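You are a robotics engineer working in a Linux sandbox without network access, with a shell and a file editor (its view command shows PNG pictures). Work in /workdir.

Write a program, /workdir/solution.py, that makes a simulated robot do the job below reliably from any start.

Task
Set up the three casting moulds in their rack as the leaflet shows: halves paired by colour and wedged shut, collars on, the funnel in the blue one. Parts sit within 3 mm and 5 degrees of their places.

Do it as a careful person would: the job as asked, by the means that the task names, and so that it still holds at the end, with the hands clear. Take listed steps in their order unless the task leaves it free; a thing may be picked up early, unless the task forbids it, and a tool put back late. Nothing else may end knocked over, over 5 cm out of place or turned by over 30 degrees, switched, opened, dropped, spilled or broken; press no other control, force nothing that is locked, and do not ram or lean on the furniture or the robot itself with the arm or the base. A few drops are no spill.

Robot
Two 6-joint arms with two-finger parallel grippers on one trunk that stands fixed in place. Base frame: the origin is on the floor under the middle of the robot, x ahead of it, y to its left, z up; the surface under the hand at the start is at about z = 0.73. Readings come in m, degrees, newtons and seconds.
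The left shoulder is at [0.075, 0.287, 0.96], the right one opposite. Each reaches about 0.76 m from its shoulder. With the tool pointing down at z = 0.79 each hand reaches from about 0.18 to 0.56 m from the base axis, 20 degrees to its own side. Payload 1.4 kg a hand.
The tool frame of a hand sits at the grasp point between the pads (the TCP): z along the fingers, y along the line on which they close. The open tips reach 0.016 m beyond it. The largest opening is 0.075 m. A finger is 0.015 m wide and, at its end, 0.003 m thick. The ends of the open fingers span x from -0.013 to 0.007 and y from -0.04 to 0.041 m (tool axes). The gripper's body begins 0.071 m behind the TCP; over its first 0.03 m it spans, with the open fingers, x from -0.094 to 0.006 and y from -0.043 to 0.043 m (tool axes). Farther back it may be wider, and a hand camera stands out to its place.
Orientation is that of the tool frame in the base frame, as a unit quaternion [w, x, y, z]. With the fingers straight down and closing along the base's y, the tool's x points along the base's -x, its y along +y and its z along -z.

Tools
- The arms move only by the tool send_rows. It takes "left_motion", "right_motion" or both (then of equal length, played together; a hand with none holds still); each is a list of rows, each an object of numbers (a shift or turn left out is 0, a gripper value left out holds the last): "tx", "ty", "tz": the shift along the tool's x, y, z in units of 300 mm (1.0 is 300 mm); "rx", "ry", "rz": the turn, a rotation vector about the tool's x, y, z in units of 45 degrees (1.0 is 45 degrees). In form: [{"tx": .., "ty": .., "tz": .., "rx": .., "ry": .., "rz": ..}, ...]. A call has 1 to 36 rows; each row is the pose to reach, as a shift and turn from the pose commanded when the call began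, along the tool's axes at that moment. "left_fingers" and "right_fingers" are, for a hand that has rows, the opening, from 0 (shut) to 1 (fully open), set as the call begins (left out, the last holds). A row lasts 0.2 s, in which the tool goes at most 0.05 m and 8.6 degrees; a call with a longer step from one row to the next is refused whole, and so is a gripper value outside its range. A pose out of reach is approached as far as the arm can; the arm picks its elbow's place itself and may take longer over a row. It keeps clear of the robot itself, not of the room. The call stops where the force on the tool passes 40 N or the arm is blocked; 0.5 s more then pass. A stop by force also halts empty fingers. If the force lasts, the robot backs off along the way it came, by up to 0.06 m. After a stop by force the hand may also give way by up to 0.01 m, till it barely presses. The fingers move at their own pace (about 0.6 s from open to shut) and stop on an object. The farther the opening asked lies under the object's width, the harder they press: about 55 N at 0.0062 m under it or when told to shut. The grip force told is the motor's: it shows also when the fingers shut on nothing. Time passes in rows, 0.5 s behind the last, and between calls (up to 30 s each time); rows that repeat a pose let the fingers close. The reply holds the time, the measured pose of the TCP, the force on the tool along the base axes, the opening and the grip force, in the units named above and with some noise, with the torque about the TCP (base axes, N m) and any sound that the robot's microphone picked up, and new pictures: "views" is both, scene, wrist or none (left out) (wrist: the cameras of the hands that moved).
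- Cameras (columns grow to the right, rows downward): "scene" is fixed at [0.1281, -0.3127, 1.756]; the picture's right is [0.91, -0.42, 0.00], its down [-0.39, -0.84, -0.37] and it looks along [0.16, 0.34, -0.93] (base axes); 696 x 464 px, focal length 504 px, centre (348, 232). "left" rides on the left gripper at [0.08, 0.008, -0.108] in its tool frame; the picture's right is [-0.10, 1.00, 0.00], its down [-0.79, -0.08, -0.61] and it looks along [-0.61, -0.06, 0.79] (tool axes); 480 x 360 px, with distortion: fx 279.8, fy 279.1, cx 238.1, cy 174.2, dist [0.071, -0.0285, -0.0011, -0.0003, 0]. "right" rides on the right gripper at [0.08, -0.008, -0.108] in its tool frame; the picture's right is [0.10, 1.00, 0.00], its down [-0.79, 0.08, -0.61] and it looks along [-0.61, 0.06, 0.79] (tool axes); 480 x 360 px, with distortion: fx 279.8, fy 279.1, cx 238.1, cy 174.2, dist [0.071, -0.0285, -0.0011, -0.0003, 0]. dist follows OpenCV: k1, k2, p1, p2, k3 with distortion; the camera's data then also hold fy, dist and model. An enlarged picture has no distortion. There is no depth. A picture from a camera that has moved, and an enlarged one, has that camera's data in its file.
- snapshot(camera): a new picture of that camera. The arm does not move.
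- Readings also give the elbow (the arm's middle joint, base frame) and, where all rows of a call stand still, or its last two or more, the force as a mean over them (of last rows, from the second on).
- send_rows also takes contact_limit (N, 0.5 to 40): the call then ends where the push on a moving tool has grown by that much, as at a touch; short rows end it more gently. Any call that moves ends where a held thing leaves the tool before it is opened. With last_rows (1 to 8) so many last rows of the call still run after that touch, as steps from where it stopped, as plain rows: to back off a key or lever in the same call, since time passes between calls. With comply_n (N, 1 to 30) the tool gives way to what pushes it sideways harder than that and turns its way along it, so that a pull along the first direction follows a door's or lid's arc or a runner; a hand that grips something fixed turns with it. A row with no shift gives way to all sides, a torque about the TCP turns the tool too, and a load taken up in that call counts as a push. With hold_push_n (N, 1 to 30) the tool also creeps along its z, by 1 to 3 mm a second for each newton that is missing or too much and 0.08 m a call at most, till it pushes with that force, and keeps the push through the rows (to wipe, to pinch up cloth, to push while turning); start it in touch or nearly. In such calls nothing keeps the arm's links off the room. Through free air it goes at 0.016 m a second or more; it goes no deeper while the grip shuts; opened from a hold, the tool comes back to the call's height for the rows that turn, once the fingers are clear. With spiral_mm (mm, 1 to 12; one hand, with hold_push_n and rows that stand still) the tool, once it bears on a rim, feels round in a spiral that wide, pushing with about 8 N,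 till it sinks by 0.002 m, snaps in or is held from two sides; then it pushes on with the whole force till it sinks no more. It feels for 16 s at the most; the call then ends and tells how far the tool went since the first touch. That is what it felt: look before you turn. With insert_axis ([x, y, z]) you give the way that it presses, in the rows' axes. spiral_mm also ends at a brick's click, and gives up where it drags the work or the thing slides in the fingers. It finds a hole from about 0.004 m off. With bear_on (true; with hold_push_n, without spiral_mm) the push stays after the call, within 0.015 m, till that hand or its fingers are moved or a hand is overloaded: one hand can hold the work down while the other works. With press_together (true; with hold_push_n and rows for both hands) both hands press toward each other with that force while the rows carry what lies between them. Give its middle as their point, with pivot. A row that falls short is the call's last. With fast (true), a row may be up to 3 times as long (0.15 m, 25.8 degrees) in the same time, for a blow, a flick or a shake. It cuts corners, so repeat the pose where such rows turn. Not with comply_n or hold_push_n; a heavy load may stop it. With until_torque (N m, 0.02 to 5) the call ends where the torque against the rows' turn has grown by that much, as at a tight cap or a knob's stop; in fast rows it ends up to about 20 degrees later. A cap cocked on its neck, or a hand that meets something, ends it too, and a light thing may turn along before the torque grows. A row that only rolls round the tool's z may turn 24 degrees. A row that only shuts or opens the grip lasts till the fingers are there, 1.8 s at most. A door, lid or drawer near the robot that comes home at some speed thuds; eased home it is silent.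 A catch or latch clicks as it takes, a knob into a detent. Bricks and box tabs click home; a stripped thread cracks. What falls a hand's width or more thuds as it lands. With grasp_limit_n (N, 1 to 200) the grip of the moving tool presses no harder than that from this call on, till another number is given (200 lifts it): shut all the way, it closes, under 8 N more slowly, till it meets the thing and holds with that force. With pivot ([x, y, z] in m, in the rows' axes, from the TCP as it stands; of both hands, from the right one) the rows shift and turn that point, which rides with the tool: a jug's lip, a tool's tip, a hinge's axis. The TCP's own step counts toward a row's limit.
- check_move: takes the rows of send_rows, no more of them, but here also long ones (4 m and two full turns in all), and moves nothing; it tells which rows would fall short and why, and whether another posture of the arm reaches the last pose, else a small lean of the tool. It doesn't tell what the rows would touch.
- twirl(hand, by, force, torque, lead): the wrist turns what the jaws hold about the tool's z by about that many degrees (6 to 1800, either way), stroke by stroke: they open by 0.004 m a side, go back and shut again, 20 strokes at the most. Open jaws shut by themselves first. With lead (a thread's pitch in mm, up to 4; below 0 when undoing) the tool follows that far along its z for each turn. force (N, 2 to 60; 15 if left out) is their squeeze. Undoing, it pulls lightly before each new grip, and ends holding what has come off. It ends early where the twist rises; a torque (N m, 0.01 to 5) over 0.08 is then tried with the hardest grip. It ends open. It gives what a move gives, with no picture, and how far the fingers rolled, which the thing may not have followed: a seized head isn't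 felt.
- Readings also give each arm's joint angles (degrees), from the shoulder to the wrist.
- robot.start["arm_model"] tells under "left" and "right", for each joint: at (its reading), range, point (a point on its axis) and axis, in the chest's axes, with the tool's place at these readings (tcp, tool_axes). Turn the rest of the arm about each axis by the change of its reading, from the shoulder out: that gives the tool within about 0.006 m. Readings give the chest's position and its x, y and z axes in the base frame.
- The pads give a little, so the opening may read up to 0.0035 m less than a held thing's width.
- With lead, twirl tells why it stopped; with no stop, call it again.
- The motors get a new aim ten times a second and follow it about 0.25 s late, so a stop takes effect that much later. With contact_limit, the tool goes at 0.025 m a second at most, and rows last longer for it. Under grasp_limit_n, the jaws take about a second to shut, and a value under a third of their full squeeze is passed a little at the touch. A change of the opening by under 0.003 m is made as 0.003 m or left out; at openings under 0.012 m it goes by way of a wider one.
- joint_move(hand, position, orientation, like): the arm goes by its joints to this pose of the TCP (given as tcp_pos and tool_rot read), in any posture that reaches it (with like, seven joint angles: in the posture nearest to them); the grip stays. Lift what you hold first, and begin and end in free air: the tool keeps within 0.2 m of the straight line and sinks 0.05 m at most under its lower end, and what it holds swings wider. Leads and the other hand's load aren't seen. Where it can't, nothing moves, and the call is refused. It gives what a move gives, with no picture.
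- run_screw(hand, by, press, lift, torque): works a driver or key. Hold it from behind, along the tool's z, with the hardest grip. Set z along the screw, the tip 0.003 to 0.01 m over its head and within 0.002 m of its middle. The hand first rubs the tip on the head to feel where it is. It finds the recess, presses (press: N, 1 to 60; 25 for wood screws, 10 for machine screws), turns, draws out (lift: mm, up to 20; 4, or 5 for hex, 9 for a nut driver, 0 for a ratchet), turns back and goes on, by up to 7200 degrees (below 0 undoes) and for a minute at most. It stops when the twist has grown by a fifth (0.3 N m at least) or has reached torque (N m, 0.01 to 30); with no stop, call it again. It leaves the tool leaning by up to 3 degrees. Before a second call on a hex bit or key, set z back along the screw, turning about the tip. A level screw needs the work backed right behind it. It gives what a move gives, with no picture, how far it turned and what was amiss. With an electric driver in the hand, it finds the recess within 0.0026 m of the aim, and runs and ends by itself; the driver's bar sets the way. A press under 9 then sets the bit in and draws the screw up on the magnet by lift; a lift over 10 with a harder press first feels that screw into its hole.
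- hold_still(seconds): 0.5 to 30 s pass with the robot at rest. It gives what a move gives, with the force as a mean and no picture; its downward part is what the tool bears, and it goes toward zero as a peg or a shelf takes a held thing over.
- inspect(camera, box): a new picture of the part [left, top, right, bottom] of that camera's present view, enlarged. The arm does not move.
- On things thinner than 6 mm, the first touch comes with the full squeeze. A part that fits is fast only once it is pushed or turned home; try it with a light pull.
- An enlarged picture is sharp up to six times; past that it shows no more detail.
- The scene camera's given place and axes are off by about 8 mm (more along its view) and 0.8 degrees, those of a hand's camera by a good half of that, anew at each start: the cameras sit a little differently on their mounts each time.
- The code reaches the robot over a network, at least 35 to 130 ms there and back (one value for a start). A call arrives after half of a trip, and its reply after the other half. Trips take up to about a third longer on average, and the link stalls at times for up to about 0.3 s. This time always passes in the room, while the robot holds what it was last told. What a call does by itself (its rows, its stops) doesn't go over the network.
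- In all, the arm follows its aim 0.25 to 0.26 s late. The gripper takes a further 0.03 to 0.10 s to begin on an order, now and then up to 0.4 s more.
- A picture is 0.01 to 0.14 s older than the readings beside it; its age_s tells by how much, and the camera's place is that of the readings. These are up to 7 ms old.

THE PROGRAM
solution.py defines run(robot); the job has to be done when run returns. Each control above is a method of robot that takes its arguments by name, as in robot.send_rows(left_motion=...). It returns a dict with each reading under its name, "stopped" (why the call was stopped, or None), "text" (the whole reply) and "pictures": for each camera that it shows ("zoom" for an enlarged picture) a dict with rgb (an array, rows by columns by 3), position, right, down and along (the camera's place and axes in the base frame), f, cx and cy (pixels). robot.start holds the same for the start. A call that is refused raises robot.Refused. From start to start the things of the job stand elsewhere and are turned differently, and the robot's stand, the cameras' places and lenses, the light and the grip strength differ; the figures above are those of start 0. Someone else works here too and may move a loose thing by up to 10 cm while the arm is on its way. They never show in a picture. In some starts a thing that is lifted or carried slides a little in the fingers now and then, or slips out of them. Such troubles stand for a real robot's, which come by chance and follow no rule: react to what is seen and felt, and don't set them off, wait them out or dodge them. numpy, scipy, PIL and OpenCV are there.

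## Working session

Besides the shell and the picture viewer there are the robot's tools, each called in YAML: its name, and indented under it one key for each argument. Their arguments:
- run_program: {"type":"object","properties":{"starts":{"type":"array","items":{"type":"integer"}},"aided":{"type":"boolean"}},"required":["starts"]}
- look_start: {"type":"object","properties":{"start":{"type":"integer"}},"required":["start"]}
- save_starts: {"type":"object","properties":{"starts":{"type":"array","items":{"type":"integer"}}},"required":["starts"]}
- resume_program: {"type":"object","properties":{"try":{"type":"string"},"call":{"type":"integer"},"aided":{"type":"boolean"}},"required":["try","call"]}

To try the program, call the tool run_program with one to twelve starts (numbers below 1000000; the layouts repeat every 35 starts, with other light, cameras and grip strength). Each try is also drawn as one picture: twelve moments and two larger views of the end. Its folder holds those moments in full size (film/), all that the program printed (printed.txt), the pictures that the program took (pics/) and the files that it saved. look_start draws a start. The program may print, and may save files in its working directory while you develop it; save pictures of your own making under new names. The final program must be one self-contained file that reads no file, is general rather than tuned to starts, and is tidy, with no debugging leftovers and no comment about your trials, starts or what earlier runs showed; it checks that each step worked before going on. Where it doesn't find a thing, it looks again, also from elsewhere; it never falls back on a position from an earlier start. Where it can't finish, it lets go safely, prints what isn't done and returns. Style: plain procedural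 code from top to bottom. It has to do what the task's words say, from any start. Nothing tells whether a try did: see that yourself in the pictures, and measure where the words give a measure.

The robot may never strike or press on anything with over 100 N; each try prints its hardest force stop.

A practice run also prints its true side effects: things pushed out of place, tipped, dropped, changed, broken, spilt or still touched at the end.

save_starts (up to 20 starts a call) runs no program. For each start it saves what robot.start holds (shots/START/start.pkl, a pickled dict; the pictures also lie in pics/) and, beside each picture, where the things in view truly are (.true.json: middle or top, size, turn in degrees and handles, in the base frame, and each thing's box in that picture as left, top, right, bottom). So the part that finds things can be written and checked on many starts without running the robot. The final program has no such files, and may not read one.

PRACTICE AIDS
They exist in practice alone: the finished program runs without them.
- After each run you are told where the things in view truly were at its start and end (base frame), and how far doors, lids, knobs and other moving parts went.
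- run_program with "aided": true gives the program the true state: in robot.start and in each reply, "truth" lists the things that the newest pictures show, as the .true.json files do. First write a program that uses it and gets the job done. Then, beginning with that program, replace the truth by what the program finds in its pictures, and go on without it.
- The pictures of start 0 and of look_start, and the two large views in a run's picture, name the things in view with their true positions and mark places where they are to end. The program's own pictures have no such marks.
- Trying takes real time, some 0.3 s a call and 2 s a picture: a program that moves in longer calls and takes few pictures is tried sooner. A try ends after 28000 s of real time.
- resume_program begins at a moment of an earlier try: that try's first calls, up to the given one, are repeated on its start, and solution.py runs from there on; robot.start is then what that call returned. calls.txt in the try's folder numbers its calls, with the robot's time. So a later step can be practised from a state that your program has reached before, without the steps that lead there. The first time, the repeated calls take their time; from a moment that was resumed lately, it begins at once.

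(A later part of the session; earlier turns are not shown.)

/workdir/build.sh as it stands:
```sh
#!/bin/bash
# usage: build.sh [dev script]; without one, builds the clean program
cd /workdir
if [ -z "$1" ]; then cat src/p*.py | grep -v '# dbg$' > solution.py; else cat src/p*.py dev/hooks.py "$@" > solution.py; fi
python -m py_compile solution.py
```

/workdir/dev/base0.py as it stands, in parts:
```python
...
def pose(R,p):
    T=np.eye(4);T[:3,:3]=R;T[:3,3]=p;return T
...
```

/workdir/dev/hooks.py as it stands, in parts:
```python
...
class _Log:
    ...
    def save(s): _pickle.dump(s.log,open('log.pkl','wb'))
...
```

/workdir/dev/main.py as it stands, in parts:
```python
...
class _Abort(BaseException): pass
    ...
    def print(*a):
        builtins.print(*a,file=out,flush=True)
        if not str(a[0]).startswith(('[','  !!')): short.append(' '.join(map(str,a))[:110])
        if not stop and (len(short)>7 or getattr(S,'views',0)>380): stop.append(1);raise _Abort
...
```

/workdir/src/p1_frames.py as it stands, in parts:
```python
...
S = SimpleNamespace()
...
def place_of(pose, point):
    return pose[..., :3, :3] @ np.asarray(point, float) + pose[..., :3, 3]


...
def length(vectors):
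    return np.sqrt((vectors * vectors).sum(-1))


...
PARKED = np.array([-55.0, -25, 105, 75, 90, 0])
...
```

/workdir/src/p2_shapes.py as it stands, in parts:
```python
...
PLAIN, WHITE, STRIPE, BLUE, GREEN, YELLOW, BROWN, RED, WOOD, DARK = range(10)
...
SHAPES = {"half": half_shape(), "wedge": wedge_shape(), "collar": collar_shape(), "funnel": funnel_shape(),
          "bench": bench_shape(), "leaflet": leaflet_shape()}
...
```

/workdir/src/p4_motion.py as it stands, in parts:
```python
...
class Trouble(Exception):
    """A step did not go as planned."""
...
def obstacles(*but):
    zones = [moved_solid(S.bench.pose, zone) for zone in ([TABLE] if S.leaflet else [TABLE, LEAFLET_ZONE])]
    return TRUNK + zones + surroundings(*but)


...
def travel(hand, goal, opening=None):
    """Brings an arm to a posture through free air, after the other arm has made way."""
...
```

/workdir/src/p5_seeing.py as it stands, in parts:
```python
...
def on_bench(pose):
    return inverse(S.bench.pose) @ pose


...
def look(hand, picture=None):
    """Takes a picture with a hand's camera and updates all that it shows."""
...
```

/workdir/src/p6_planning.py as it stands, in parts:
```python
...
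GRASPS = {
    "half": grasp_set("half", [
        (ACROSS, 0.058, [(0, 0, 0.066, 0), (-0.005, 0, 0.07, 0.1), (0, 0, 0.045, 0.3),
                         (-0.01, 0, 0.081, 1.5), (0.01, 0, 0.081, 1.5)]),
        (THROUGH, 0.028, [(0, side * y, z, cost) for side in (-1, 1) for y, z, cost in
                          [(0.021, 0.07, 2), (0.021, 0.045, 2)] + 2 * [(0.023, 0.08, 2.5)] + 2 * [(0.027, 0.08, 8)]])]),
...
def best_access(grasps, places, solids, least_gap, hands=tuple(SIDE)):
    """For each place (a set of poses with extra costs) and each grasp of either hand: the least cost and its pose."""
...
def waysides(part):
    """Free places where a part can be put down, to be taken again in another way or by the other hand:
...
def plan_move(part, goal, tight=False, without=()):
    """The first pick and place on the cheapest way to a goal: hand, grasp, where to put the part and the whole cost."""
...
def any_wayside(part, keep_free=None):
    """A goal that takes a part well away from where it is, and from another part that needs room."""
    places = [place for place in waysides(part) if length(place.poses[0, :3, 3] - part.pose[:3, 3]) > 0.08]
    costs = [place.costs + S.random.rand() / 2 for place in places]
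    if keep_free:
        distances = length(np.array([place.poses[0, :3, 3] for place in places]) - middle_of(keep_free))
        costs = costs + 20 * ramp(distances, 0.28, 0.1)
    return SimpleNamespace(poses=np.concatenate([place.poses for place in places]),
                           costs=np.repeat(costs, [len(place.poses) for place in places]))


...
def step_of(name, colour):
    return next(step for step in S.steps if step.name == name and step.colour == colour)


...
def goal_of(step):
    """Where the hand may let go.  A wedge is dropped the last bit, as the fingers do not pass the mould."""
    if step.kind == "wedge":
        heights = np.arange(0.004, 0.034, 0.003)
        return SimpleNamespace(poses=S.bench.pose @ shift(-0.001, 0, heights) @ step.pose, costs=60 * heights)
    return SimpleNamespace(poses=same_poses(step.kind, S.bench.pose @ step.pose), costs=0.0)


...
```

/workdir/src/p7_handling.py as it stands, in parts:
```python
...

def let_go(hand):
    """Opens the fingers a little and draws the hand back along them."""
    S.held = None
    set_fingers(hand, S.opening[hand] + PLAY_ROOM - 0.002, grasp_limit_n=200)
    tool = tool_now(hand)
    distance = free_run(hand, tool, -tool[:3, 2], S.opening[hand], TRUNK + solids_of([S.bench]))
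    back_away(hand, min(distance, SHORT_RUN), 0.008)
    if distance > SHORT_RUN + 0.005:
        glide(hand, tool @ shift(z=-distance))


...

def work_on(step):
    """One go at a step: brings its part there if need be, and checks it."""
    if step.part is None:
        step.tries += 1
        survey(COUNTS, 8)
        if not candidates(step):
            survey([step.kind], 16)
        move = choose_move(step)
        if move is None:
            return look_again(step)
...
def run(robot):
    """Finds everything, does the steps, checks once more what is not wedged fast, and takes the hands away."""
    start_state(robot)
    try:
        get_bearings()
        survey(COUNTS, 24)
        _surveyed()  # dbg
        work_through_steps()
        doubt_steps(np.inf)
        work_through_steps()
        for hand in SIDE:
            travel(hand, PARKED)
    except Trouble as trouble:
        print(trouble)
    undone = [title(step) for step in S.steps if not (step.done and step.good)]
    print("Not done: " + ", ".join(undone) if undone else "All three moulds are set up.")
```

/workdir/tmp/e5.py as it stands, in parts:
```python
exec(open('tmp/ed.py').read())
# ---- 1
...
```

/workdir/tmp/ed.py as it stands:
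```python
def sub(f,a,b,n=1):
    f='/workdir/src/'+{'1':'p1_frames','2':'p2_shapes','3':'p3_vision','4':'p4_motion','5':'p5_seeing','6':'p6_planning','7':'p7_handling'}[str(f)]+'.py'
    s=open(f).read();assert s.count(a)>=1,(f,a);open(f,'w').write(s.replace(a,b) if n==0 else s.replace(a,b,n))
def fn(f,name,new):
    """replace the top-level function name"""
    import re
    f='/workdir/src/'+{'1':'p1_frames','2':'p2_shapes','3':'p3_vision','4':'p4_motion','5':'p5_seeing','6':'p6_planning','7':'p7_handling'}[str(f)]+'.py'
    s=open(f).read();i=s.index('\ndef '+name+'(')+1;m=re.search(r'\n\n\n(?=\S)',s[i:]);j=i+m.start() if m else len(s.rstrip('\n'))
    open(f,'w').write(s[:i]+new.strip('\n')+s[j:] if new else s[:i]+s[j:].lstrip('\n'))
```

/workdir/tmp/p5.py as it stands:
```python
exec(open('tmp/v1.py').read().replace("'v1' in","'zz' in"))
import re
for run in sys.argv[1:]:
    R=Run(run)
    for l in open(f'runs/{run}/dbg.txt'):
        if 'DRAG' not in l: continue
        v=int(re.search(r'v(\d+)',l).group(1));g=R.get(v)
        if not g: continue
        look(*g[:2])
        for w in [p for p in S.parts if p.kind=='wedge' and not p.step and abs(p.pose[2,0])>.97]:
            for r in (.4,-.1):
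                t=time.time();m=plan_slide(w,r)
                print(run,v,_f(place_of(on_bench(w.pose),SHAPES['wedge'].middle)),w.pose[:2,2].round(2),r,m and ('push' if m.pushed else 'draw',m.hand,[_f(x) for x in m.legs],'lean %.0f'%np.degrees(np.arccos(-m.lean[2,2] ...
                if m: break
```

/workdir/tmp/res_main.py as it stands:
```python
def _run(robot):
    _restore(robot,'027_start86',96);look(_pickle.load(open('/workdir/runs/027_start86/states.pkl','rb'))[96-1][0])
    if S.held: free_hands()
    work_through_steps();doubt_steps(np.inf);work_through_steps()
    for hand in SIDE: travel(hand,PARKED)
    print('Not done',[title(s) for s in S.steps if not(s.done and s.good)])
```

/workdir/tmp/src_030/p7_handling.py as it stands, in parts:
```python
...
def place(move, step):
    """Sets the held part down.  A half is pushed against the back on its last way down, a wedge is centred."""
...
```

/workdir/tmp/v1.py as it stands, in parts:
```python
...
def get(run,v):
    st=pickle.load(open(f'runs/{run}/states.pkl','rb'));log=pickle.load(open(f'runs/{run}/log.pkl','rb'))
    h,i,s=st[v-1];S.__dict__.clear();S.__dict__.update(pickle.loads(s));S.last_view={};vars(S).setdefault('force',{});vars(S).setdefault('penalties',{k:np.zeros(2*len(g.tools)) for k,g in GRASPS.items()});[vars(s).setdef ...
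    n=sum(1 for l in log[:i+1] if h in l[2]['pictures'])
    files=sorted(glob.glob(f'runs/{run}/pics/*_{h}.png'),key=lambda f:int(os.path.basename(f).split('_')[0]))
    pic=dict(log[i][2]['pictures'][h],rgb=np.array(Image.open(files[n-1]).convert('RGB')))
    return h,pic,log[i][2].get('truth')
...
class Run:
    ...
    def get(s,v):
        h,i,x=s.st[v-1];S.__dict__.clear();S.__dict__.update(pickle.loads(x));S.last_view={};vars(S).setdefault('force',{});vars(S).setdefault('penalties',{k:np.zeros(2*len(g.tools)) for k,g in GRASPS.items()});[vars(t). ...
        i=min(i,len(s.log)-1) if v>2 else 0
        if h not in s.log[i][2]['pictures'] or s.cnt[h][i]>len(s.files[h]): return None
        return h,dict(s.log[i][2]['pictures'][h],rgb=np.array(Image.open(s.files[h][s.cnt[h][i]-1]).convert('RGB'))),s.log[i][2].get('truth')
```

```bash
cd /workdir && cp -r src tmp/src_031 && python - <<'E'
exec(open('tmp/ed.py').read())
sub(6,'''    places = [place for place in waysides(part) if length(place.poses[0, :3, 3] - part.pose[:3, 3]) > 0.08]
''','''    places = [place for place in waysides(part) if length(place.poses[0, :3, 3] - part.pose[:3, 3]) > 0.08]
    if not places:
        raise Trouble(f"no free place for the {part.kind}")
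''')
sub(7,'''            work_on(step)
        except Trouble as trouble:''','''            work_on(step)
        except (Trouble, ValueError) as trouble:''')
sub(7,'''                    let_go(hand)
            return
        except Trouble as trouble:''','''                    let_go(hand)
            return
        except (Trouble, ValueError) as trouble:''')
sub(7,'''            travel(hand, PARKED)
    except Trouble as trouble:''','''            travel(hand, PARKED)
    except (Trouble, ValueError) as trouble:''')
E
./build.sh
cat > tmp/q1.py <<'E'
exec(open('tmp/v1.py').read().replace("'v1' in","'zz' in"))
R=Run('027_start86')
g=R.get(30);look(*g[:2])
print([ (s.name,s.done) for s in S.steps][:6])
for p in S.parts:
    t=time.time();w=waysides(p)
    o=[q for q in S.parts if q is not p][0]
    g=any_wayside(p,o)
    m=plan_move(p,g) if not p.step else None
    print(p.kind,len(w),g.poses.shape,g.costs.shape,m and m.cost,'%.1f'%(time.time()-t))
E
(timeout 500 python tmp/q1.py 2>&1 | tail -20) & (timeout 500 python tmp/p5.py 027_start86 2>&1 | tail) ; wait
```

```text
027_start86 96 (-145.6 145.1 4.4) [0.98 0.14] 0.4 None 0.2s
027_start86 96 (-145.6 145.1 4.4) [0.98 0.14] -0.1 ('draw', 'left', ['(0.0 0.0 0.0)', '(0.0 60.0 0.0)'], 'lean 10') 0.8s
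027_start86 100 (-142.6 163.1 3.7) [0.97 0.2 ] 0.4 ('push', 'left', ['(-21.0 126.2 0.0)'], 'lean 20') 0.5s
027_start86 105 (-142.8 186.3 3.7) [0.96 0.22] 0.4 ('push', 'left', ['(-21.0 126.2 0.0)'], 'lean 20') 0.6s
[('back half', True), ('back half', False), ('back half', False), ('front half', False), ('front half', False), ('front half', False)]
half 120 (96, 4, 4) (96,) 0.06927599463984124 2.2
collar 130 (2496, 4, 4) (2496,) 0.46049824712739507 3.6
collar 130 (2784, 4, 4) (2784,) 0.32913189371115 3.3
half 120 (108, 4, 4) (108,) 0.01900715936107759 2.6
collar 130 (2496, 4, 4) (2496,) 0.9160535114389217 2.0
half 120 (120, 4, 4) (120,) 0.20261554688909958 3.2
funnel 123 (2928, 4, 4) (2928,) 1.1002855776783798 2.9
half 120 (120, 4, 4) (120,) 2.0876005531430817 2.5
half 120 (120, 4, 4) (120,) None 0.0
wedge 209 (185, 4, 4) (185,) inf 2.2
half 120 (120, 4, 4) (120,) 0.2797884068719428 2.7
wedge 199 (191, 4, 4) (191,) inf 4.2
wedge 199 (195, 4, 4) (195,) inf 4.1
```

```bash
cd /workdir && cat > tmp/q1.py <<'E'
exec(open('tmp/v1.py').read().replace("'v1' in","'zz' in"))
R=Run('027_start86')
g=R.get(30);look(*g[:2])
for p in S.parts:
    print(p.kind,_f(place_of(on_bench(p.pose),SHAPES[p.kind].middle)),p.pose[2,:3].round(2))
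for p in S.parts:
    if p.kind!='wedge': continue
    gr=GRASPS['wedge'];sol=obstacles(p)
    first,_=best_access(gr,[SimpleNamespace(poses=p.pose[None],costs=0.)],sol,.002)
    g=any_wayside(p)
    last,_=best_access(gr,[g],sol,.002)
    print(np.isfinite(first).sum(),np.isfinite(last).sum(),np.isfinite(first+last).sum(), plan_move(p,g).cost, plan_move(p,goal_of(step_of('wedge',BLUE))).cost)
E
timeout 500 python tmp/q1.py 2>&1 | tail -20
```

```text
half (39.7 270.8 42.4) [-0.01  0.01  1.  ]
collar (-72.5 332.4 12.9) [0. 0. 1.]
collar (-71.8 223.1 13.0) [0. 0. 1.]
half (-12.4 -356.3 43.1) [ 0.01 -0.    1.  ]
collar (-100.8 -143.8 13.6) [ 0. -0.  1.]
half (-121.8 -291.1 43.1) [-0.  0.  1.]
funnel (-117.5 -365.7 30.3) [-0. -0.  1.]
half (104.3 45.0 42.4) [-0.  0.  1.]
half (20.5 100.6 63.2) [ 0. -0.  1.]
wedge (-145.0 145.4 4.3) [ 0.99 -0.    0.15]
half (15.2 -0.8 161.7) [-0.  0.  1.]
wedge (-162.5 -1.2 35.2) [-0.  0.  1.]
wedge (-161.8 -77.1 35.2) [-0.  0.  1.]
0 244 0 inf inf
16 244 0 inf 0.2400042526299323
31 246 0 inf 0.24000201694465306
```

run_program:
  starts: [120,125,126,127,132,135,136,137,138,122,123,130]

```text
start 120: the program ran to its end; ended at 952 s after 574 calls; force stops 0; side effects: none; picture: runs/031_start120/film.png
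truly, at the start (base frame, m): blue-striped mould half middle [0.304, 0.439, 0.784], turned -82.0 degrees; blue-striped mould half middle [0.243, -0.204, 0.784], turned -150.0 degrees; wooden wedge middle [0.206, 0.105, 0.777], turned -90.0 degrees; pouring collar middle [0.345, 0.338, 0.755], turned -176.0 degrees; green-striped mould half middle [0.255, 0.153, 0.784], turned 96.0 degrees; green-striped mould half middle [0.425, -0.298, 0.784], turned 59.0 degrees; wooden wedge middle [0.206, 0.03, 0.777], turned -90.0 degrees; pouring collar middle [0.275, 0.259, 0.755], turned -118.0 degrees; yellow-striped mould half middle [0.466, 0.055, 0.784], turned -97.0 degrees; yellow-striped mould half middle [0.373, -0.221, 0.784], turned -84.0 degrees; wooden wedge middle [0.206, -0.045, 0.777], turned -90.0 degrees; pouring collar middle [0.239, -0.289, 0.755], turned -37.0 degrees; slip funnel middle [0.3, -0.372, 0.772], turned 151.0 degrees; casting rack middle [0.369, 0.03, 0.777], turned -90.0 degrees; casting mould board middle [0.325, 0.03, 0.748], turned -90.0 degrees; casting mould leaflet middle [0.629, -0.035, 0.863], turned -88.0 degrees
truly, at the end (base frame, m): blue-striped mould half middle [0.388, 0.131, 0.804], turned -90.0 degrees; blue-striped mould half middle [0.363, 0.131, 0.804], turned 90.0 degrees; wooden wedge middle [0.338, 0.031, 0.8], turned -90.0 degrees; pouring collar middle [0.375, 0.031, 0.852], turned -26.0 degrees; green-striped mould half middle [0.388, 0.031, 0.804], turned -90.0 degrees; green-striped mould half middle [0.363, 0.03, 0.804], turned 90.0 degrees; wooden wedge middle [0.338, 0.131, 0.8], turned -90.0 degrees; pouring collar middle [0.376, 0.131, 0.852], turned -8.0 degrees; yellow-striped mould half middle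 [0.388, -0.069, 0.804], turned -90.0 degrees; yellow-striped mould half middle [0.363, -0.069, 0.804], turned 90.0 degrees; wooden wedge middle [0.338, -0.07, 0.8], turned -90.0 degrees; pouring collar middle [0.375, -0.069, 0.852], turned 15.0 degrees; slip funnel middle [0.376, 0.132, 0.875], turned 149.0 degrees
All three moulds are set up.

start 125: the program ran to its end; ended at 986 s after 601 calls; force stops 0; side effects: none; picture: runs/031_start125/film.png
truly, at the start (base frame, m): blue-striped mould half middle [0.472, 0.165, 0.784], turned -63.0 degrees; blue-striped mould half middle [0.242, 0.01, 0.784], turned 167.0 degrees; wooden wedge middle [0.206, 0.255, 0.777], turned -90.0 degrees; pouring collar middle [0.295, 0.519, 0.755], turned -162.0 degrees; green-striped mould half middle [0.261, 0.266, 0.784], turned 140.0 degrees; green-striped mould half middle [0.369, -0.025, 0.784], turned 162.0 degrees; wooden wedge middle [0.206, 0.18, 0.777], turned -90.0 degrees; pouring collar middle [0.262, 0.422, 0.755], turned -10.0 degrees; yellow-striped mould half middle [0.362, 0.566, 0.784], turned -99.0 degrees; yellow-striped mould half middle [0.491, -0.103, 0.784], turned 41.0 degrees; wooden wedge middle [0.206, 0.105, 0.777], turned -90.0 degrees; pouring collar middle [0.232, -0.119, 0.755], turned 87.0 degrees; slip funnel middle [0.347, -0.208, 0.772], turned 63.0 degrees; casting rack middle [0.369, 0.18, 0.777], turned -90.0 degrees; casting mould board middle [0.325, 0.18, 0.748], turned -90.0 degrees; casting mould leaflet middle [0.638, 0.261, 0.863], turned -92.0 degrees
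truly, at the end (base frame, m): blue-striped mould half middle [0.388, 0.28, 0.804], turned -90.0 degrees; blue-striped mould half middle [0.363, 0.28, 0.804], turned 90.0 degrees; wooden wedge middle [0.338, 0.079, 0.799], turned -90.0 degrees; pouring collar middle [0.375, 0.179, 0.852], turned -31.0 degrees; green-striped mould half middle [0.363, 0.179, 0.804], turned 90.0 degrees; green-striped mould half middle [0.388, 0.179, 0.804], turned -90.0 degrees; wooden wedge middle [0.338, 0.281, 0.8], turned -90.0 degrees; pouring collar middle [0.375, 0.28, 0.852], turned 25.0 degrees; yellow-striped mould half middle [0.388, 0.079, 0.804], turned -90.0 degrees; yellow-striped mould half middle [0.363, 0.079, 0.804], turned 90.0 degrees; wooden wedge middle [0.338, 0.18, 0.8], turned -90.0 degrees; pouring collar middle [0.375, 0.08, 0.852], turned -107.0 degrees; slip funnel middle [0.376, 0.279, 0.875], turned 122.0 degrees
All three moulds are set up.

start 126: the program ran to its end; ended at 834 s after 533 calls; force stops 0; side effects: none; picture: runs/031_start126/film.png
truly, at the start (base frame, m): blue-striped mould half middle [0.461, 0.396, 0.784], turned -95.0 degrees; blue-striped mould half middle [0.276, -0.21, 0.784], turned 160.0 degrees; wooden wedge middle [0.206, 0.155, 0.777], turned -90.0 degrees; pouring collar middle [0.283, 0.449, 0.755], turned 132.0 degrees; green-striped mould half middle [0.385, 0.479, 0.784], turned -68.0 degrees; green-striped mould half middle [0.463, -0.216, 0.784], turned -48.0 degrees; wooden wedge middle [0.206, 0.08, 0.777], turned -90.0 degrees; pouring collar middle [0.335, 0.344, 0.755], turned 87.0 degrees; yellow-striped mould half middle [0.454, 0.288, 0.784], turned 161.0 degrees; yellow-striped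 mould half middle [0.367, -0.143, 0.784], turned -100.0 degrees; wooden wedge middle [0.206, 0.005, 0.777], turned -90.0 degrees; pouring collar middle [0.254, -0.129, 0.755], turned -148.0 degrees; slip funnel middle [0.309, -0.3, 0.772], turned -149.0 degrees; casting rack middle [0.369, 0.08, 0.777], turned -90.0 degrees; casting mould board middle [0.325, 0.08, 0.748], turned -90.0 degrees; casting mould leaflet middle [0.628, 0.016, 0.863], turned -88.0 degrees
truly, at the end (base frame, m): blue-striped mould half middle [0.363, 0.18, 0.804], turned 90.0 degrees; blue-striped mould half middle [0.388, 0.181, 0.804], turned -90.0 degrees; wooden wedge middle [0.338, 0.181, 0.8], turned -90.0 degrees; pouring collar middle [0.375, 0.18, 0.852], turned -133.0 degrees; green-striped mould half middle [0.388, 0.08, 0.804], turned -90.0 degrees; green-striped mould half middle [0.363, 0.081, 0.804], turned 90.0 degrees; wooden wedge middle [0.338, 0.081, 0.8], turned -90.0 degrees; pouring collar middle [0.375, 0.081, 0.852], turned -140.0 degrees; yellow-striped mould half middle [0.363, -0.021, 0.804], turned 90.0 degrees; yellow-striped mould half middle [0.388, -0.021, 0.804], turned -90.0 degrees; wooden wedge middle [0.338, -0.02, 0.8], turned -90.0 degrees; pouring collar middle [0.375, -0.021, 0.852], turned 64.0 degrees; slip funnel middle [0.376, 0.181, 0.875], turned -163.0 degrees
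All three moulds are set up.

start 127: the program ran to its end; ended at 833 s after 540 calls; force stops 0; side effects: none; picture: runs/031_start127/film.png
truly, at the start (base frame, m): blue-striped mould half middle [0.259, 0.147, 0.784], turned -80.0 degrees; blue-striped mould half middle [0.383, -0.296, 0.784], turned -63.0 degrees; wooden wedge middle [0.206, 0.155, 0.777], turned -90.0 degrees; pouring collar middle [0.346, 0.41, 0.755], turned -30.0 degrees; green-striped mould half middle [0.422, 0.36, 0.784], turned -78.0 degrees; green-striped mould half middle [0.341, -0.211, 0.784], turned 82.0 degrees; wooden wedge middle [0.206, 0.08, 0.777], turned -90.0 degrees; pouring collar middle [0.258, 0.389, 0.755], turned 60.0 degrees; yellow-striped mould half middle [0.436, 0.295, 0.784], turned 2.0 degrees; yellow-striped mould half middle [0.442, -0.223, 0.784], turned 176.0 degrees; wooden wedge middle [0.206, 0.005, 0.777], turned -90.0 degrees; pouring collar middle [0.251, -0.126, 0.755], turned 95.0 degrees; slip funnel middle [0.3, -0.311, 0.772], turned -62.0 degrees; casting rack middle [0.369, 0.08, 0.777], turned -90.0 degrees; casting mould board middle [0.325, 0.08, 0.748], turned -90.0 degrees; casting mould leaflet middle [0.616, 0.084, 0.863], turned -87.0 degrees
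truly, at the end (base frame, m): blue-striped mould half middle [0.388, 0.18, 0.804], turned -90.0 degrees; blue-striped mould half middle [0.363, 0.18, 0.804], turned 90.0 degrees; wooden wedge middle [0.338, 0.08, 0.801], turned -90.0 degrees; pouring collar middle [0.375, 0.081, 0.852], turned 105.0 degrees; green-striped mould half middle [0.388, 0.081, 0.804], turned -90.0 degrees; green-striped mould half middle [0.363, 0.08, 0.804], turned 90.0 degrees; wooden wedge middle [0.338, -0.019, 0.8], turned -90.0 degrees; pouring collar middle [0.375, 0.181, 0.852], turned -179.0 degrees; yellow-striped mould half middle [0.388, -0.019, 0.804], turned -90.0 degrees; yellow-striped mould half middle [0.363, -0.019, 0.804], turned 90.0 degrees; wooden wedge middle [0.338, 0.181, 0.801], turned -90.0 degrees; pouring collar middle [0.375, -0.019, 0.852], turned 90.0 degrees; slip funnel middle [0.376, 0.181, 0.875], turned -76.0 degrees
All three moulds are set up.

start 132: the program ran to its end; ended at 822 s after 509 calls; force stops 0; side effects: none; picture: runs/031_start132/film.png
truly, at the start (base frame, m): blue-striped mould half middle [0.426, 0.492, 0.784], turned -9.0 degrees; blue-striped mould half middle [0.488, -0.149, 0.784], turned -178.0 degrees; wooden wedge middle [0.206, 0.205, 0.777], turned -90.0 degrees; pouring collar middle [0.265, 0.43, 0.755], turned -90.0 degrees; green-striped mould half middle [0.249, 0.261, 0.784], turned -19.0 degrees; green-striped mould half middle [0.445, -0.211, 0.784], turned -105.0 degrees; wooden wedge middle [0.206, 0.13, 0.777], turned -90.0 degrees; pouring collar middle [0.256, 0.321, 0.755], turned 179.0 degrees; yellow-striped mould half middle [0.454, 0.331, 0.784], turned -36.0 degrees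; yellow-striped mould half middle [0.378, -0.27, 0.784], turned 43.0 degrees; wooden wedge middle [0.206, 0.055, 0.777], turned -90.0 degrees; pouring collar middle [0.301, -0.131, 0.755], turned 132.0 degrees; slip funnel middle [0.293, -0.228, 0.772], turned -34.0 degrees; casting rack middle [0.369, 0.13, 0.777], turned -90.0 degrees; casting mould board middle [0.325, 0.13, 0.748], turned -90.0 degrees; casting mould leaflet middle [0.657, 0.112, 0.863], turned -90.0 degrees
truly, at the end (base frame, m): blue-striped mould half middle [0.388, 0.231, 0.804], turned -90.0 degrees; blue-striped mould half middle [0.363, 0.231, 0.804], turned 90.0 degrees; wooden wedge middle [0.338, 0.13, 0.801], turned -90.0 degrees; pouring collar middle [0.376, 0.231, 0.852], turned -14.0 degrees; green-striped mould half middle [0.363, 0.13, 0.804], turned 90.0 degrees; green-striped mould half middle [0.388, 0.13, 0.804], turned -90.0 degrees; wooden wedge middle [0.338, 0.231, 0.8], turned -90.0 degrees; pouring collar middle [0.375, 0.13, 0.852], turned 9.0 degrees; yellow-striped mould half middle [0.388, 0.031, 0.804], turned -90.0 degrees; yellow-striped mould half middle [0.363, 0.03, 0.804], turned 90.0 degrees; wooden wedge middle [0.338, 0.03, 0.8], turned -90.0 degrees; pouring collar middle [0.375, 0.031, 0.852], turned 13.0 degrees; slip funnel middle [0.376, 0.231, 0.875], turned 32.0 degrees
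All three moulds are set up.

start 135: the program ran to its end; ended at 872 s after 490 calls; force stops 0; side effects: none; picture: runs/031_start135/film.png
truly, at the start (base frame, m): blue-striped mould half middle [0.491, 0.303, 0.784], turned 114.0 degrees; blue-striped mould half middle [0.24, -0.143, 0.784], turned 57.0 degrees; wooden wedge middle [0.206, 0.105, 0.777], turned -90.0 degrees; pouring collar middle [0.332, 0.336, 0.755], turned 104.0 degrees; green-striped mould half middle [0.348, 0.432, 0.784], turned 119.0 degrees; green-striped mould half middle [0.462, -0.109, 0.784], turned -97.0 degrees; wooden wedge middle [0.206, 0.03, 0.777], turned -90.0 degrees; pouring collar middle [0.237, 0.229, 0.755], turned 151.0 degrees; yellow-striped mould half middle [0.343, 0.229, 0.784], turned 9.0 degrees; yellow-striped mould half middle [0.379, -0.202, 0.784], turned -160.0 degrees; wooden wedge middle [0.206, -0.045, 0.777], turned -90.0 degrees; pouring collar middle [0.255, -0.21, 0.755], turned -90.0 degrees; slip funnel middle [0.275, -0.287, 0.772], turned -132.0 degrees; casting rack middle [0.369, 0.03, 0.777], turned -90.0 degrees; casting mould board middle [0.325, 0.03, 0.748], turned -90.0 degrees; casting mould leaflet middle [0.659, 0.025, 0.863], turned -80.0 degrees
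truly, at the end (base frame, m): blue-striped mould half middle [0.388, 0.129, 0.804], turned -90.0 degrees; blue-striped mould half middle [0.363, 0.13, 0.804], turned 90.0 degrees; wooden wedge middle [0.338, 0.131, 0.8], turned -90.0 degrees; pouring collar middle [0.375, 0.13, 0.852], turned 75.0 degrees; green-striped mould half middle [0.363, 0.031, 0.804], turned 90.0 degrees; green-striped mould half middle [0.388, 0.03, 0.804], turned -90.0 degrees; wooden wedge middle [0.338, -0.07, 0.801], turned -90.0 degrees; pouring collar middle [0.375, 0.03, 0.852], turned -88.0 degrees; yellow-striped mould half middle [0.363, -0.07, 0.804], turned 90.0 degrees; yellow-striped mould half middle [0.388, -0.07, 0.804], turned -90.0 degrees; wooden wedge middle [0.338, 0.031, 0.8], turned -90.0 degrees; pouring collar middle [0.375, -0.07, 0.852], turned -37.0 degrees; slip funnel middle [0.376, 0.13, 0.875], turned -148.0 degrees
All three moulds are set up.

start 136: the program ran to its end; ended at 846 s after 510 calls; force stops 0; side effects: none; picture: runs/031_start136/film.png
truly, at the start (base frame, m): blue-striped mould half middle [0.49, 0.29, 0.784], turned 98.0 degrees; blue-striped mould half middle [0.487, -0.248, 0.784], turned 43.0 degrees; wooden wedge middle [0.206, 0.105, 0.777], turned -90.0 degrees; pouring collar middle [0.309, 0.344, 0.755], turned -34.0 degrees; green-striped mould half middle [0.413, 0.348, 0.784], turned -98.0 degrees; green-striped mould half middle [0.238, -0.111, 0.784], turned -85.0 degrees; wooden wedge middle [0.206, 0.03, 0.777], turned -90.0 degrees; pouring collar middle [0.242, 0.182, 0.755], turned 64.0 degrees; yellow-striped mould half middle [0.358, 0.432, 0.784], turned 144.0 degrees; yellow-striped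 mould half middle [0.385, -0.35, 0.784], turned 26.0 degrees; wooden wedge middle [0.206, -0.045, 0.777], turned -90.0 degrees; pouring collar middle [0.281, -0.25, 0.755], turned 125.0 degrees; slip funnel middle [0.284, -0.359, 0.772], turned 109.0 degrees; casting rack middle [0.369, 0.03, 0.777], turned -90.0 degrees; casting mould board middle [0.325, 0.03, 0.748], turned -90.0 degrees; casting mould leaflet middle [0.651, 0.077, 0.863], turned -97.0 degrees
truly, at the end (base frame, m): blue-striped mould half middle [0.388, 0.13, 0.804], turned -90.0 degrees; blue-striped mould half middle [0.363, 0.129, 0.804], turned 90.0 degrees; wooden wedge middle [0.338, 0.029, 0.8], turned -90.0 degrees; pouring collar middle [0.376, 0.13, 0.852], turned -34.0 degrees; green-striped mould half middle [0.388, 0.031, 0.804], turned -90.0 degrees; green-striped mould half middle [0.363, 0.031, 0.804], turned 90.0 degrees; wooden wedge middle [0.338, -0.069, 0.799], turned -90.0 degrees; pouring collar middle [0.375, 0.031, 0.852], turned 51.0 degrees; yellow-striped mould half middle [0.363, -0.069, 0.804], turned 90.0 degrees; yellow-striped mould half middle [0.388, -0.07, 0.804], turned -90.0 degrees; wooden wedge middle [0.338, 0.13, 0.801], turned -90.0 degrees; pouring collar middle [0.376, -0.07, 0.852], turned 75.0 degrees; slip funnel middle [0.376, 0.131, 0.875], turned -156.0 degrees
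All three moulds are set up.

start 137: the program ran to its end; ended at 760 s after 478 calls; force stops 0; side effects: none; picture: runs/031_start137/film.png
truly, at the start (base frame, m): blue-striped mould half middle [0.254, 0.492, 0.784], turned -126.0 degrees; blue-striped mould half middle [0.391, -0.19, 0.784], turned 47.0 degrees; wooden wedge middle [0.206, 0.255, 0.777], turned -90.0 degrees; pouring collar middle [0.29, 0.584, 0.755], turned -48.0 degrees; green-striped mould half middle [0.259, 0.198, 0.784], turned -13.0 degrees; green-striped mould half middle [0.27, 0.283, 0.784], turned 120.0 degrees; wooden wedge middle [0.206, 0.18, 0.777], turned -90.0 degrees; pouring collar middle [0.26, 0.423, 0.755], turned -93.0 degrees; yellow-striped mould half middle [0.328, 0.449, 0.784], turned -46.0 degrees; yellow-striped mould half middle [0.261, 0.007, 0.784], turned 57.0 degrees; wooden wedge middle [0.206, 0.105, 0.777], turned -90.0 degrees; pouring collar middle [0.336, -0.05, 0.755], turned -5.0 degrees; slip funnel middle [0.311, -0.127, 0.772], turned 73.0 degrees; casting rack middle [0.369, 0.18, 0.777], turned -90.0 degrees; casting mould board middle [0.325, 0.18, 0.748], turned -90.0 degrees; casting mould leaflet middle [0.642, 0.226, 0.863], turned -84.0 degrees
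truly, at the end (base frame, m): blue-striped mould half middle [0.388, 0.279, 0.804], turned -90.0 degrees; blue-striped mould half middle [0.363, 0.28, 0.804], turned 90.0 degrees; wooden wedge middle [0.338, 0.081, 0.8], turned -90.0 degrees; pouring collar middle [0.376, 0.28, 0.852], turned -16.0 degrees; green-striped mould half middle [0.388, 0.18, 0.804], turned -90.0 degrees; green-striped mould half middle [0.363, 0.18, 0.804], turned 90.0 degrees; wooden wedge middle [0.338, 0.181, 0.8], turned -90.0 degrees; pouring collar middle [0.376, 0.181, 0.852], turned -52.0 degrees; yellow-striped mould half middle [0.388, 0.081, 0.804], turned -90.0 degrees; yellow-striped mould half middle [0.363, 0.081, 0.804], turned 90.0 degrees; wooden wedge middle [0.338, 0.28, 0.8], turned -90.0 degrees; pouring collar middle [0.375, 0.081, 0.852], turned 79.0 degrees; slip funnel middle [0.376, 0.28, 0.875], turned 90.0 degrees
All three moulds are set up.

start 138: the program ran to its end; ended at 1031 s after 570 calls; force stops 0; side effects: none; picture: runs/031_start138/film.png
truly, at the start (base frame, m): blue-striped mould half middle [0.473, 0.421, 0.784], turned -149.0 degrees; blue-striped mould half middle [0.345, -0.139, 0.784], turned -67.0 degrees; wooden wedge middle [0.206, 0.205, 0.777], turned -90.0 degrees; pouring collar middle [0.243, 0.512, 0.755], turned -147.0 degrees; green-striped mould half middle [0.33, 0.475, 0.784], turned -63.0 degrees; green-striped mould half middle [0.423, -0.233, 0.784], turned 170.0 degrees; wooden wedge middle [0.206, 0.13, 0.777], turned -90.0 degrees; pouring collar middle [0.28, 0.371, 0.755], turned -146.0 degrees; yellow-striped mould half middle [0.368, 0.387, 0.784], turned 35.0 degrees; yellow-striped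 mould half middle [0.405, -0.066, 0.784], turned -14.0 degrees; wooden wedge middle [0.206, 0.055, 0.777], turned -90.0 degrees; pouring collar middle [0.24, -0.058, 0.755], turned -74.0 degrees; slip funnel middle [0.298, -0.183, 0.761], turned 131.0 degrees; casting rack middle [0.369, 0.13, 0.777], turned -90.0 degrees; casting mould board middle [0.325, 0.13, 0.748], turned -90.0 degrees; casting mould leaflet middle [0.622, 0.16, 0.863], turned -90.0 degrees
truly, at the end (base frame, m): blue-striped mould half middle [0.388, 0.23, 0.804], turned -90.0 degrees; blue-striped mould half middle [0.363, 0.23, 0.804], turned 90.0 degrees; wooden wedge middle [0.338, 0.23, 0.801], turned -90.0 degrees; pouring collar middle [0.376, 0.23, 0.852], turned 108.0 degrees; green-striped mould half middle [0.388, 0.13, 0.804], turned -90.0 degrees; green-striped mould half middle [0.363, 0.13, 0.804], turned 90.0 degrees; wooden wedge middle [0.338, 0.131, 0.8], turned -90.0 degrees; pouring collar middle [0.376, 0.129, 0.852], turned -163.0 degrees; yellow-striped mould half middle [0.363, 0.03, 0.804], turned 90.0 degrees; yellow-striped mould half middle [0.388, 0.03, 0.804], turned -90.0 degrees; wooden wedge middle [0.338, 0.03, 0.801], turned -90.0 degrees; pouring collar middle [0.375, 0.03, 0.852], turned 137.0 degrees; slip funnel middle [0.377, 0.23, 0.875], turned 75.0 degrees
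wedge of the green mould: the left arm stopped short (stopped in row 5 (left hand): the held thing left the tool; the commanded pose is now the measured one)
All three moulds are set up.

start 122: the program ran to its end; ended at 1109 s after 606 calls; force stops 0; side effects: none; picture: runs/031_start122/film.png
truly, at the start (base frame, m): blue-striped mould half middle [0.471, 0.275, 0.784], turned 126.0 degrees; blue-striped mould half middle [0.339, -0.096, 0.784], turned 0.0 degrees; wooden wedge middle [0.206, 0.255, 0.777], turned -90.0 degrees; pouring collar middle [0.353, 0.567, 0.755], turned -148.0 degrees; green-striped mould half middle [0.427, 0.453, 0.784], turned -100.0 degrees; green-striped mould half middle [0.467, 0.091, 0.784], turned -73.0 degrees; wooden wedge middle [0.248, 0.236, 0.746], turned -1.0 degrees; pouring collar middle [0.276, 0.431, 0.755], turned -42.0 degrees; yellow-striped mould half middle [0.258, 0.303, 0.784], turned -174.0 degrees; yellow-striped mould half middle [0.388, -0.164, 0.784], turned -164.0 degrees; wooden wedge middle [0.206, 0.105, 0.777], turned -90.0 degrees; pouring collar middle [0.341, -0.019, 0.755], turned 11.0 degrees; slip funnel middle [0.29, -0.208, 0.772], turned 174.0 degrees; casting rack middle [0.369, 0.18, 0.777], turned -90.0 degrees; casting mould board middle [0.325, 0.18, 0.748], turned -90.0 degrees; casting mould leaflet middle [0.643, 0.088, 0.863], turned -90.0 degrees
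truly, at the end (base frame, m): wooden wedge middle [0.338, 0.18, 0.801], turned -90.0 degrees; pouring collar middle [0.375, 0.179, 0.852], turned -168.0 degrees; green-striped mould half middle [0.363, 0.179, 0.804], turned 90.0 degrees; green-striped mould half middle [0.388, 0.179, 0.804], turned -90.0 degrees; wooden wedge middle [0.338, 0.08, 0.8], turned -90.0 degrees; yellow-striped mould half middle [0.363, 0.08, 0.804], turned 90.0 degrees; yellow-striped mould half middle [0.388, 0.079, 0.804], turned -90.0 degrees; pouring collar middle [0.375, 0.08, 0.852], turned -175.0 degrees
wedge of the yellow mould: no way to take a wedge
All three moulds are set up.

start 123: the program ran to its end; ended at 1150 s after 679 calls; force stops 0; side effects: none; picture: runs/031_start123/film.png
truly, at the start (base frame, m): blue-striped mould half middle [0.463, 0.034, 0.784], turned 33.0 degrees; blue-striped mould half middle [0.275, -0.342, 0.784], turned 60.0 degrees; wooden wedge middle [0.522, 0.08, 0.746], turned 35.0 degrees; pouring collar middle [0.751, 0.274, 0.755], turned -32.0 degrees; green-striped mould half middle [0.798, 0.174, 0.784], turned -74.0 degrees; green-striped mould half middle [0.421, -0.427, 0.745], turned -150.0 degrees; wooden wedge middle [0.414, 0.052, 0.777], turned -135.0 degrees; pouring collar middle [0.634, 0.157, 0.755], turned -21.0 degrees; yellow-striped mould half middle [0.712, 0.07, 0.784], turned 86.0 degrees; yellow-striped mould half middle [0.546, -0.18, 0.784], turned 43.0 degrees; wooden wedge middle [0.361, -0.001, 0.777], turned -135.0 degrees; pouring collar middle [0.327, -0.12, 0.755], turned -116.0 degrees; slip funnel middle [0.245, -0.262, 0.772], turned 159.0 degrees; casting rack middle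 [0.53, -0.063, 0.777], turned -135.0 degrees; casting mould board middle [0.499, -0.032, 0.748], turned -135.0 degrees; casting mould leaflet middle [0.75, -0.246, 0.863], turned -134.0 degrees
truly, at the end (base frame, m): blue-striped mould half middle [0.596, 0.011, 0.804], turned 45.0 degrees; blue-striped mould half middle [0.613, -0.007, 0.804], turned -135.0 degrees; wooden wedge middle [0.437, -0.112, 0.799], turned -135.0 degrees; pouring collar middle [0.464, -0.138, 0.852], turned -127.0 degrees; green-striped mould half middle [0.526, -0.059, 0.804], turned 45.0 degrees; green-striped mould half middle [0.544, -0.076, 0.804], turned -135.0 degrees; wooden wedge middle [0.509, -0.041, 0.8], turned -135.0 degrees; pouring collar middle [0.535, -0.067, 0.852], turned -137.0 degrees; yellow-striped mould half middle [0.455, -0.13, 0.804], turned 45.0 degrees; yellow-striped mould half middle [0.472, -0.148, 0.804], turned -135.0 degrees; wooden wedge middle [0.58, 0.03, 0.8], turned -135.0 degrees; pouring collar middle [0.604, 0.003, 0.852], turned -118.0 degrees; slip funnel middle [0.604, 0.003, 0.875], turned -141.0 degrees
All three moulds are set up.

start 130: the program ran to its end; ended at 971 s after 625 calls; force stops 0; side effects: none; picture: runs/031_start130/film.png
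truly, at the start (base frame, m): blue-striped mould half middle [0.435, 0.402, 0.784], turned 10.0 degrees; blue-striped mould half middle [0.387, -0.217, 0.784], turned -164.0 degrees; wooden wedge middle [0.267, 0.208, 0.746], turned 99.0 degrees; pouring collar middle [0.251, 0.437, 0.755], turned 15.0 degrees; green-striped mould half middle [0.478, 0.226, 0.784], turned 91.0 degrees; green-striped mould half middle [0.332, -0.147, 0.784], turned 48.0 degrees; wooden wedge middle [0.206, 0.08, 0.777], turned -90.0 degrees; pouring collar middle [0.255, 0.3, 0.755], turned -90.0 degrees; yellow-striped mould half middle [0.404, 0.293, 0.784], turned -177.0 degrees; yellow-striped mould half middle [0.446, -0.143, 0.784], turned -19.0 degrees; wooden wedge middle [0.242, 0.016, 0.746], turned 0.0 degrees; pouring collar middle [0.264, -0.222, 0.755], turned 87.0 degrees; slip funnel middle [0.35, -0.299, 0.772], turned -89.0 degrees; casting rack middle [0.369, 0.08, 0.777], turned -90.0 degrees; casting mould board middle [0.325, 0.08, 0.748], turned -90.0 degrees; casting mould leaflet middle [0.641, 0.156, 0.863], turned -82.0 degrees
truly, at the end (base frame, m): blue-striped mould half middle [0.363, 0.179, 0.804], turned 90.0 degrees; blue-striped mould half middle [0.388, 0.18, 0.804], turned -90.0 degrees; wooden wedge middle [0.338, -0.021, 0.801], turned -90.0 degrees; pouring collar middle [0.376, 0.18, 0.852], turned 163.0 degrees; green-striped mould half middle [0.388, 0.081, 0.804], turned -90.0 degrees; green-striped mould half middle [0.363, 0.081, 0.804], turned 90.0 degrees; wooden wedge middle [0.338, 0.18, 0.801], turned -90.0 degrees; pouring collar middle [0.375, 0.081, 0.852], turned 35.0 degrees; yellow-striped mould half middle [0.363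, -0.02, 0.804], turned 90.0 degrees; yellow-striped mould half middle [0.388, -0.02, 0.804], turned -90.0 degrees; wooden wedge middle [0.338, 0.081, 0.8], turned -90.0 degrees; pouring collar middle [0.376, -0.02, 0.852], turned 109.0 degrees; slip funnel middle [0.376, 0.181, 0.875], turned -84.0 degrees
All three moulds are set up.
```

View /workdir/runs/031_start122/film.png

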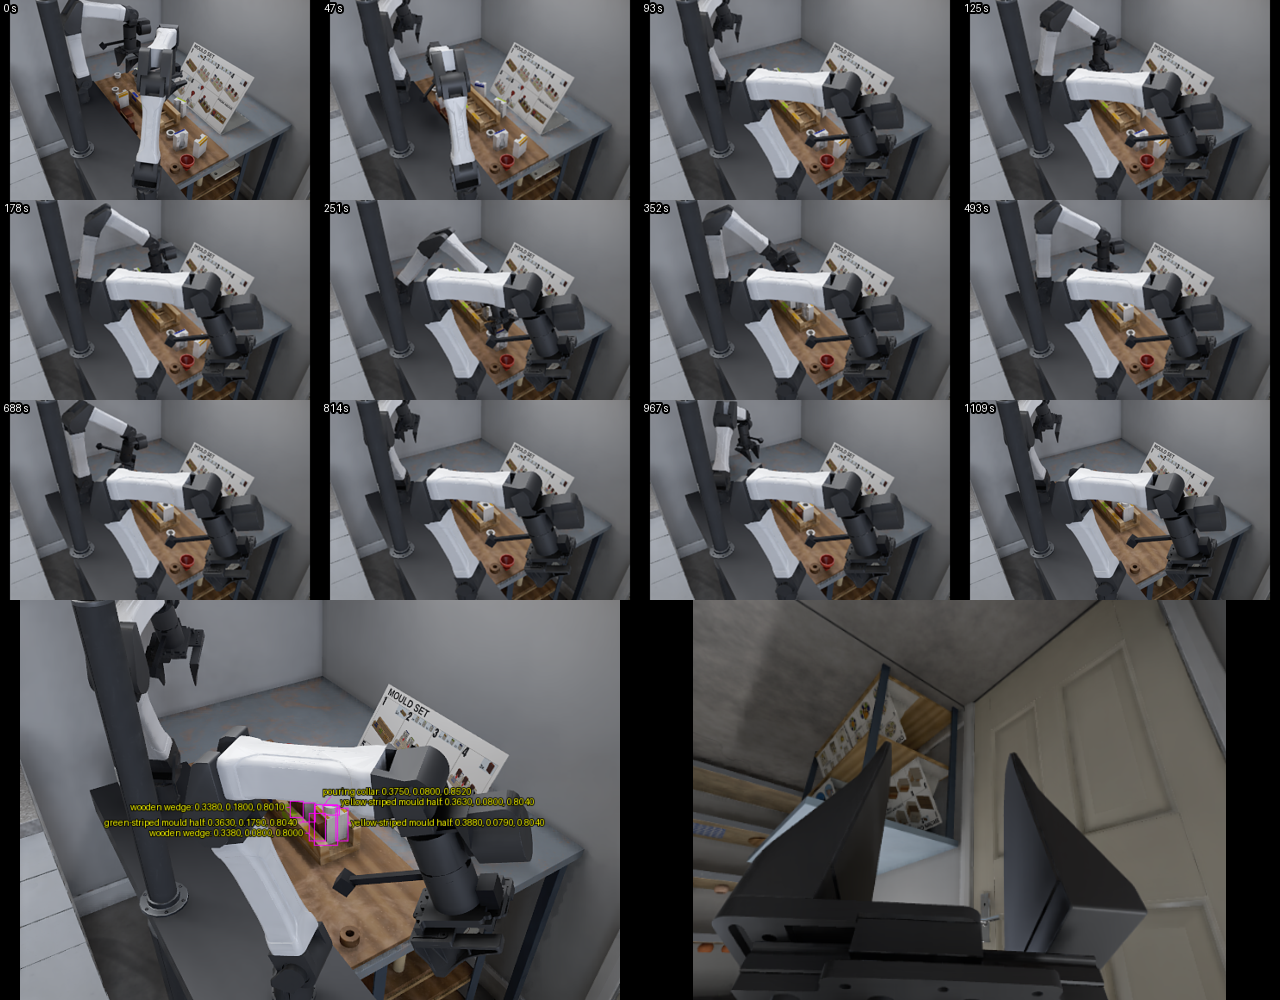

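```bash
cd /workdir && ls runs/031_start122 runs/031_start122/film && ls runs/031_start122/pics | tail -8 && cat runs/031_start122/printed.txt && cat runs/031_start138/printed.txt && tail -5 runs/031_start122/calls.txt | cut -c1-200; cat src/p*.py | grep -v '# dbg$' | diff - solution.py && echo same
```

```text
runs/031_start122:
calls.txt
film
film.png
pics
printed.txt
solution.py

runs/031_start122/film:
00_0s.png
01_47s.png
02_93s.png
03_125s.png
04_178s.png
05_251s.png
06_352s.png
07_493s.png
08_688s.png
09_814s.png
10_967s.png
11_1109s.png
649_left.json
649_left.png
654_left.json
654_left.png
656_left.json
656_left.png
658_left.json
658_left.png
wedge of the yellow mould: no way to take a wedge
All three moulds are set up.
wedge of the green mould: the left arm stopped short (stopped in row 5 (left hand): the held thing left the tool; the commanded pose is now the measured one)
All three moulds are set up.
602 1095.5 s snapshot
603 1101.4 s send_rows
604 1101.4 s snapshot
605 1108.2 s send_rows
606 1109.3 s send_rows
same
```

```bash
cd /workdir && python - <<'E'
from PIL import Image
import glob,os
fs=sorted(glob.glob('runs/031_start122/pics/*_*.png'),key=lambda f:int(os.path.basename(f).split('_')[0]))[-6:]
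print(fs)
im=Image.new('RGB',(1440,720))
for i,f in enumerate(fs): im.paste(Image.open(f).convert('RGB').resize((480,360)),(480*(i%3),360*(i//3)))
im.save('tmp/end122.png')
E
```

```text
['runs/031_start122/pics/644_left.png', 'runs/031_start122/pics/646_left.png', 'runs/031_start122/pics/649_left.png', 'runs/031_start122/pics/654_left.png', 'runs/031_start122/pics/656_left.png', 'runs/031_start122/pics/658_left.png']
```

View /workdir/tmp/end122.png

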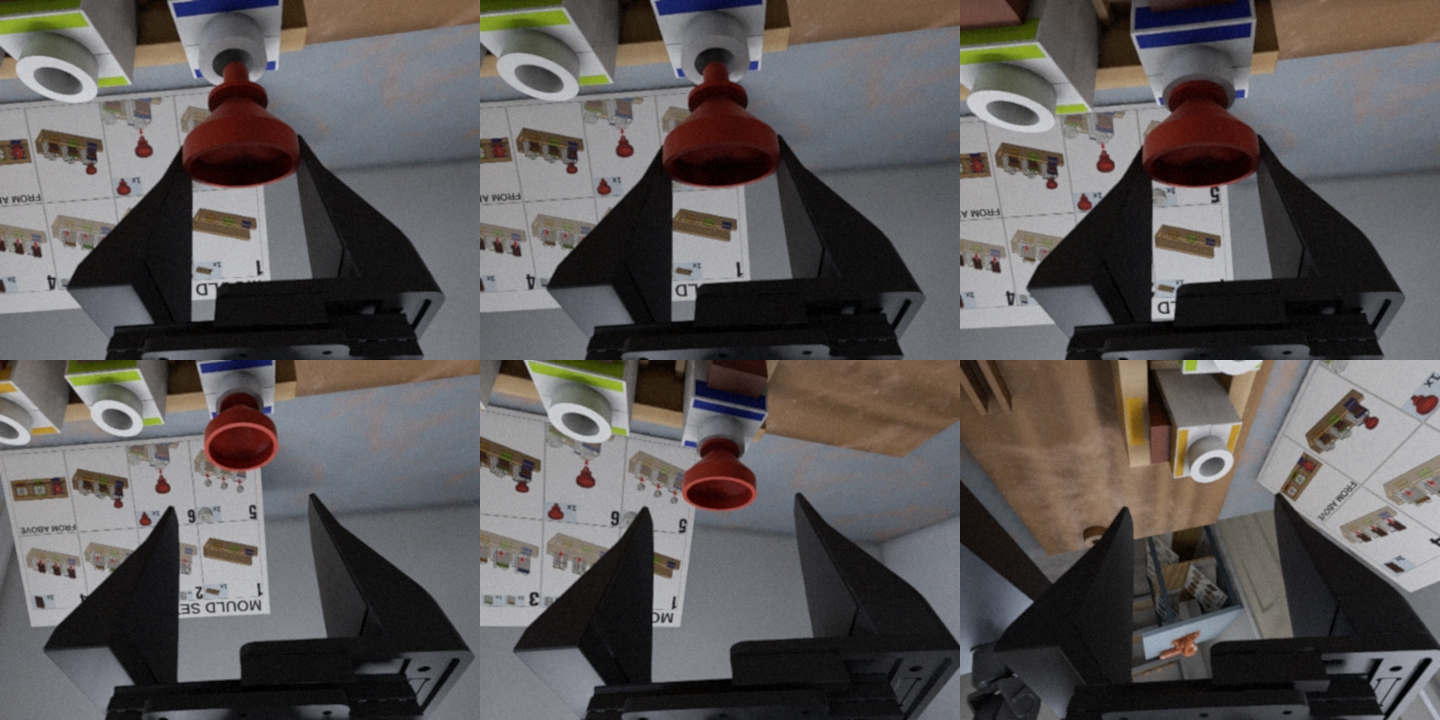

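```bash
cd /workdir && cp solution.py tmp/solution_031.py && cat > solution.py <<'E'
def run(robot):
    robot.joint_move(hand="left", position=[0.30, 0.28, 1.03], orientation=[0, 0, 1, 0])
    robot.snapshot(camera="left")
E
```

```text
(no output)
```

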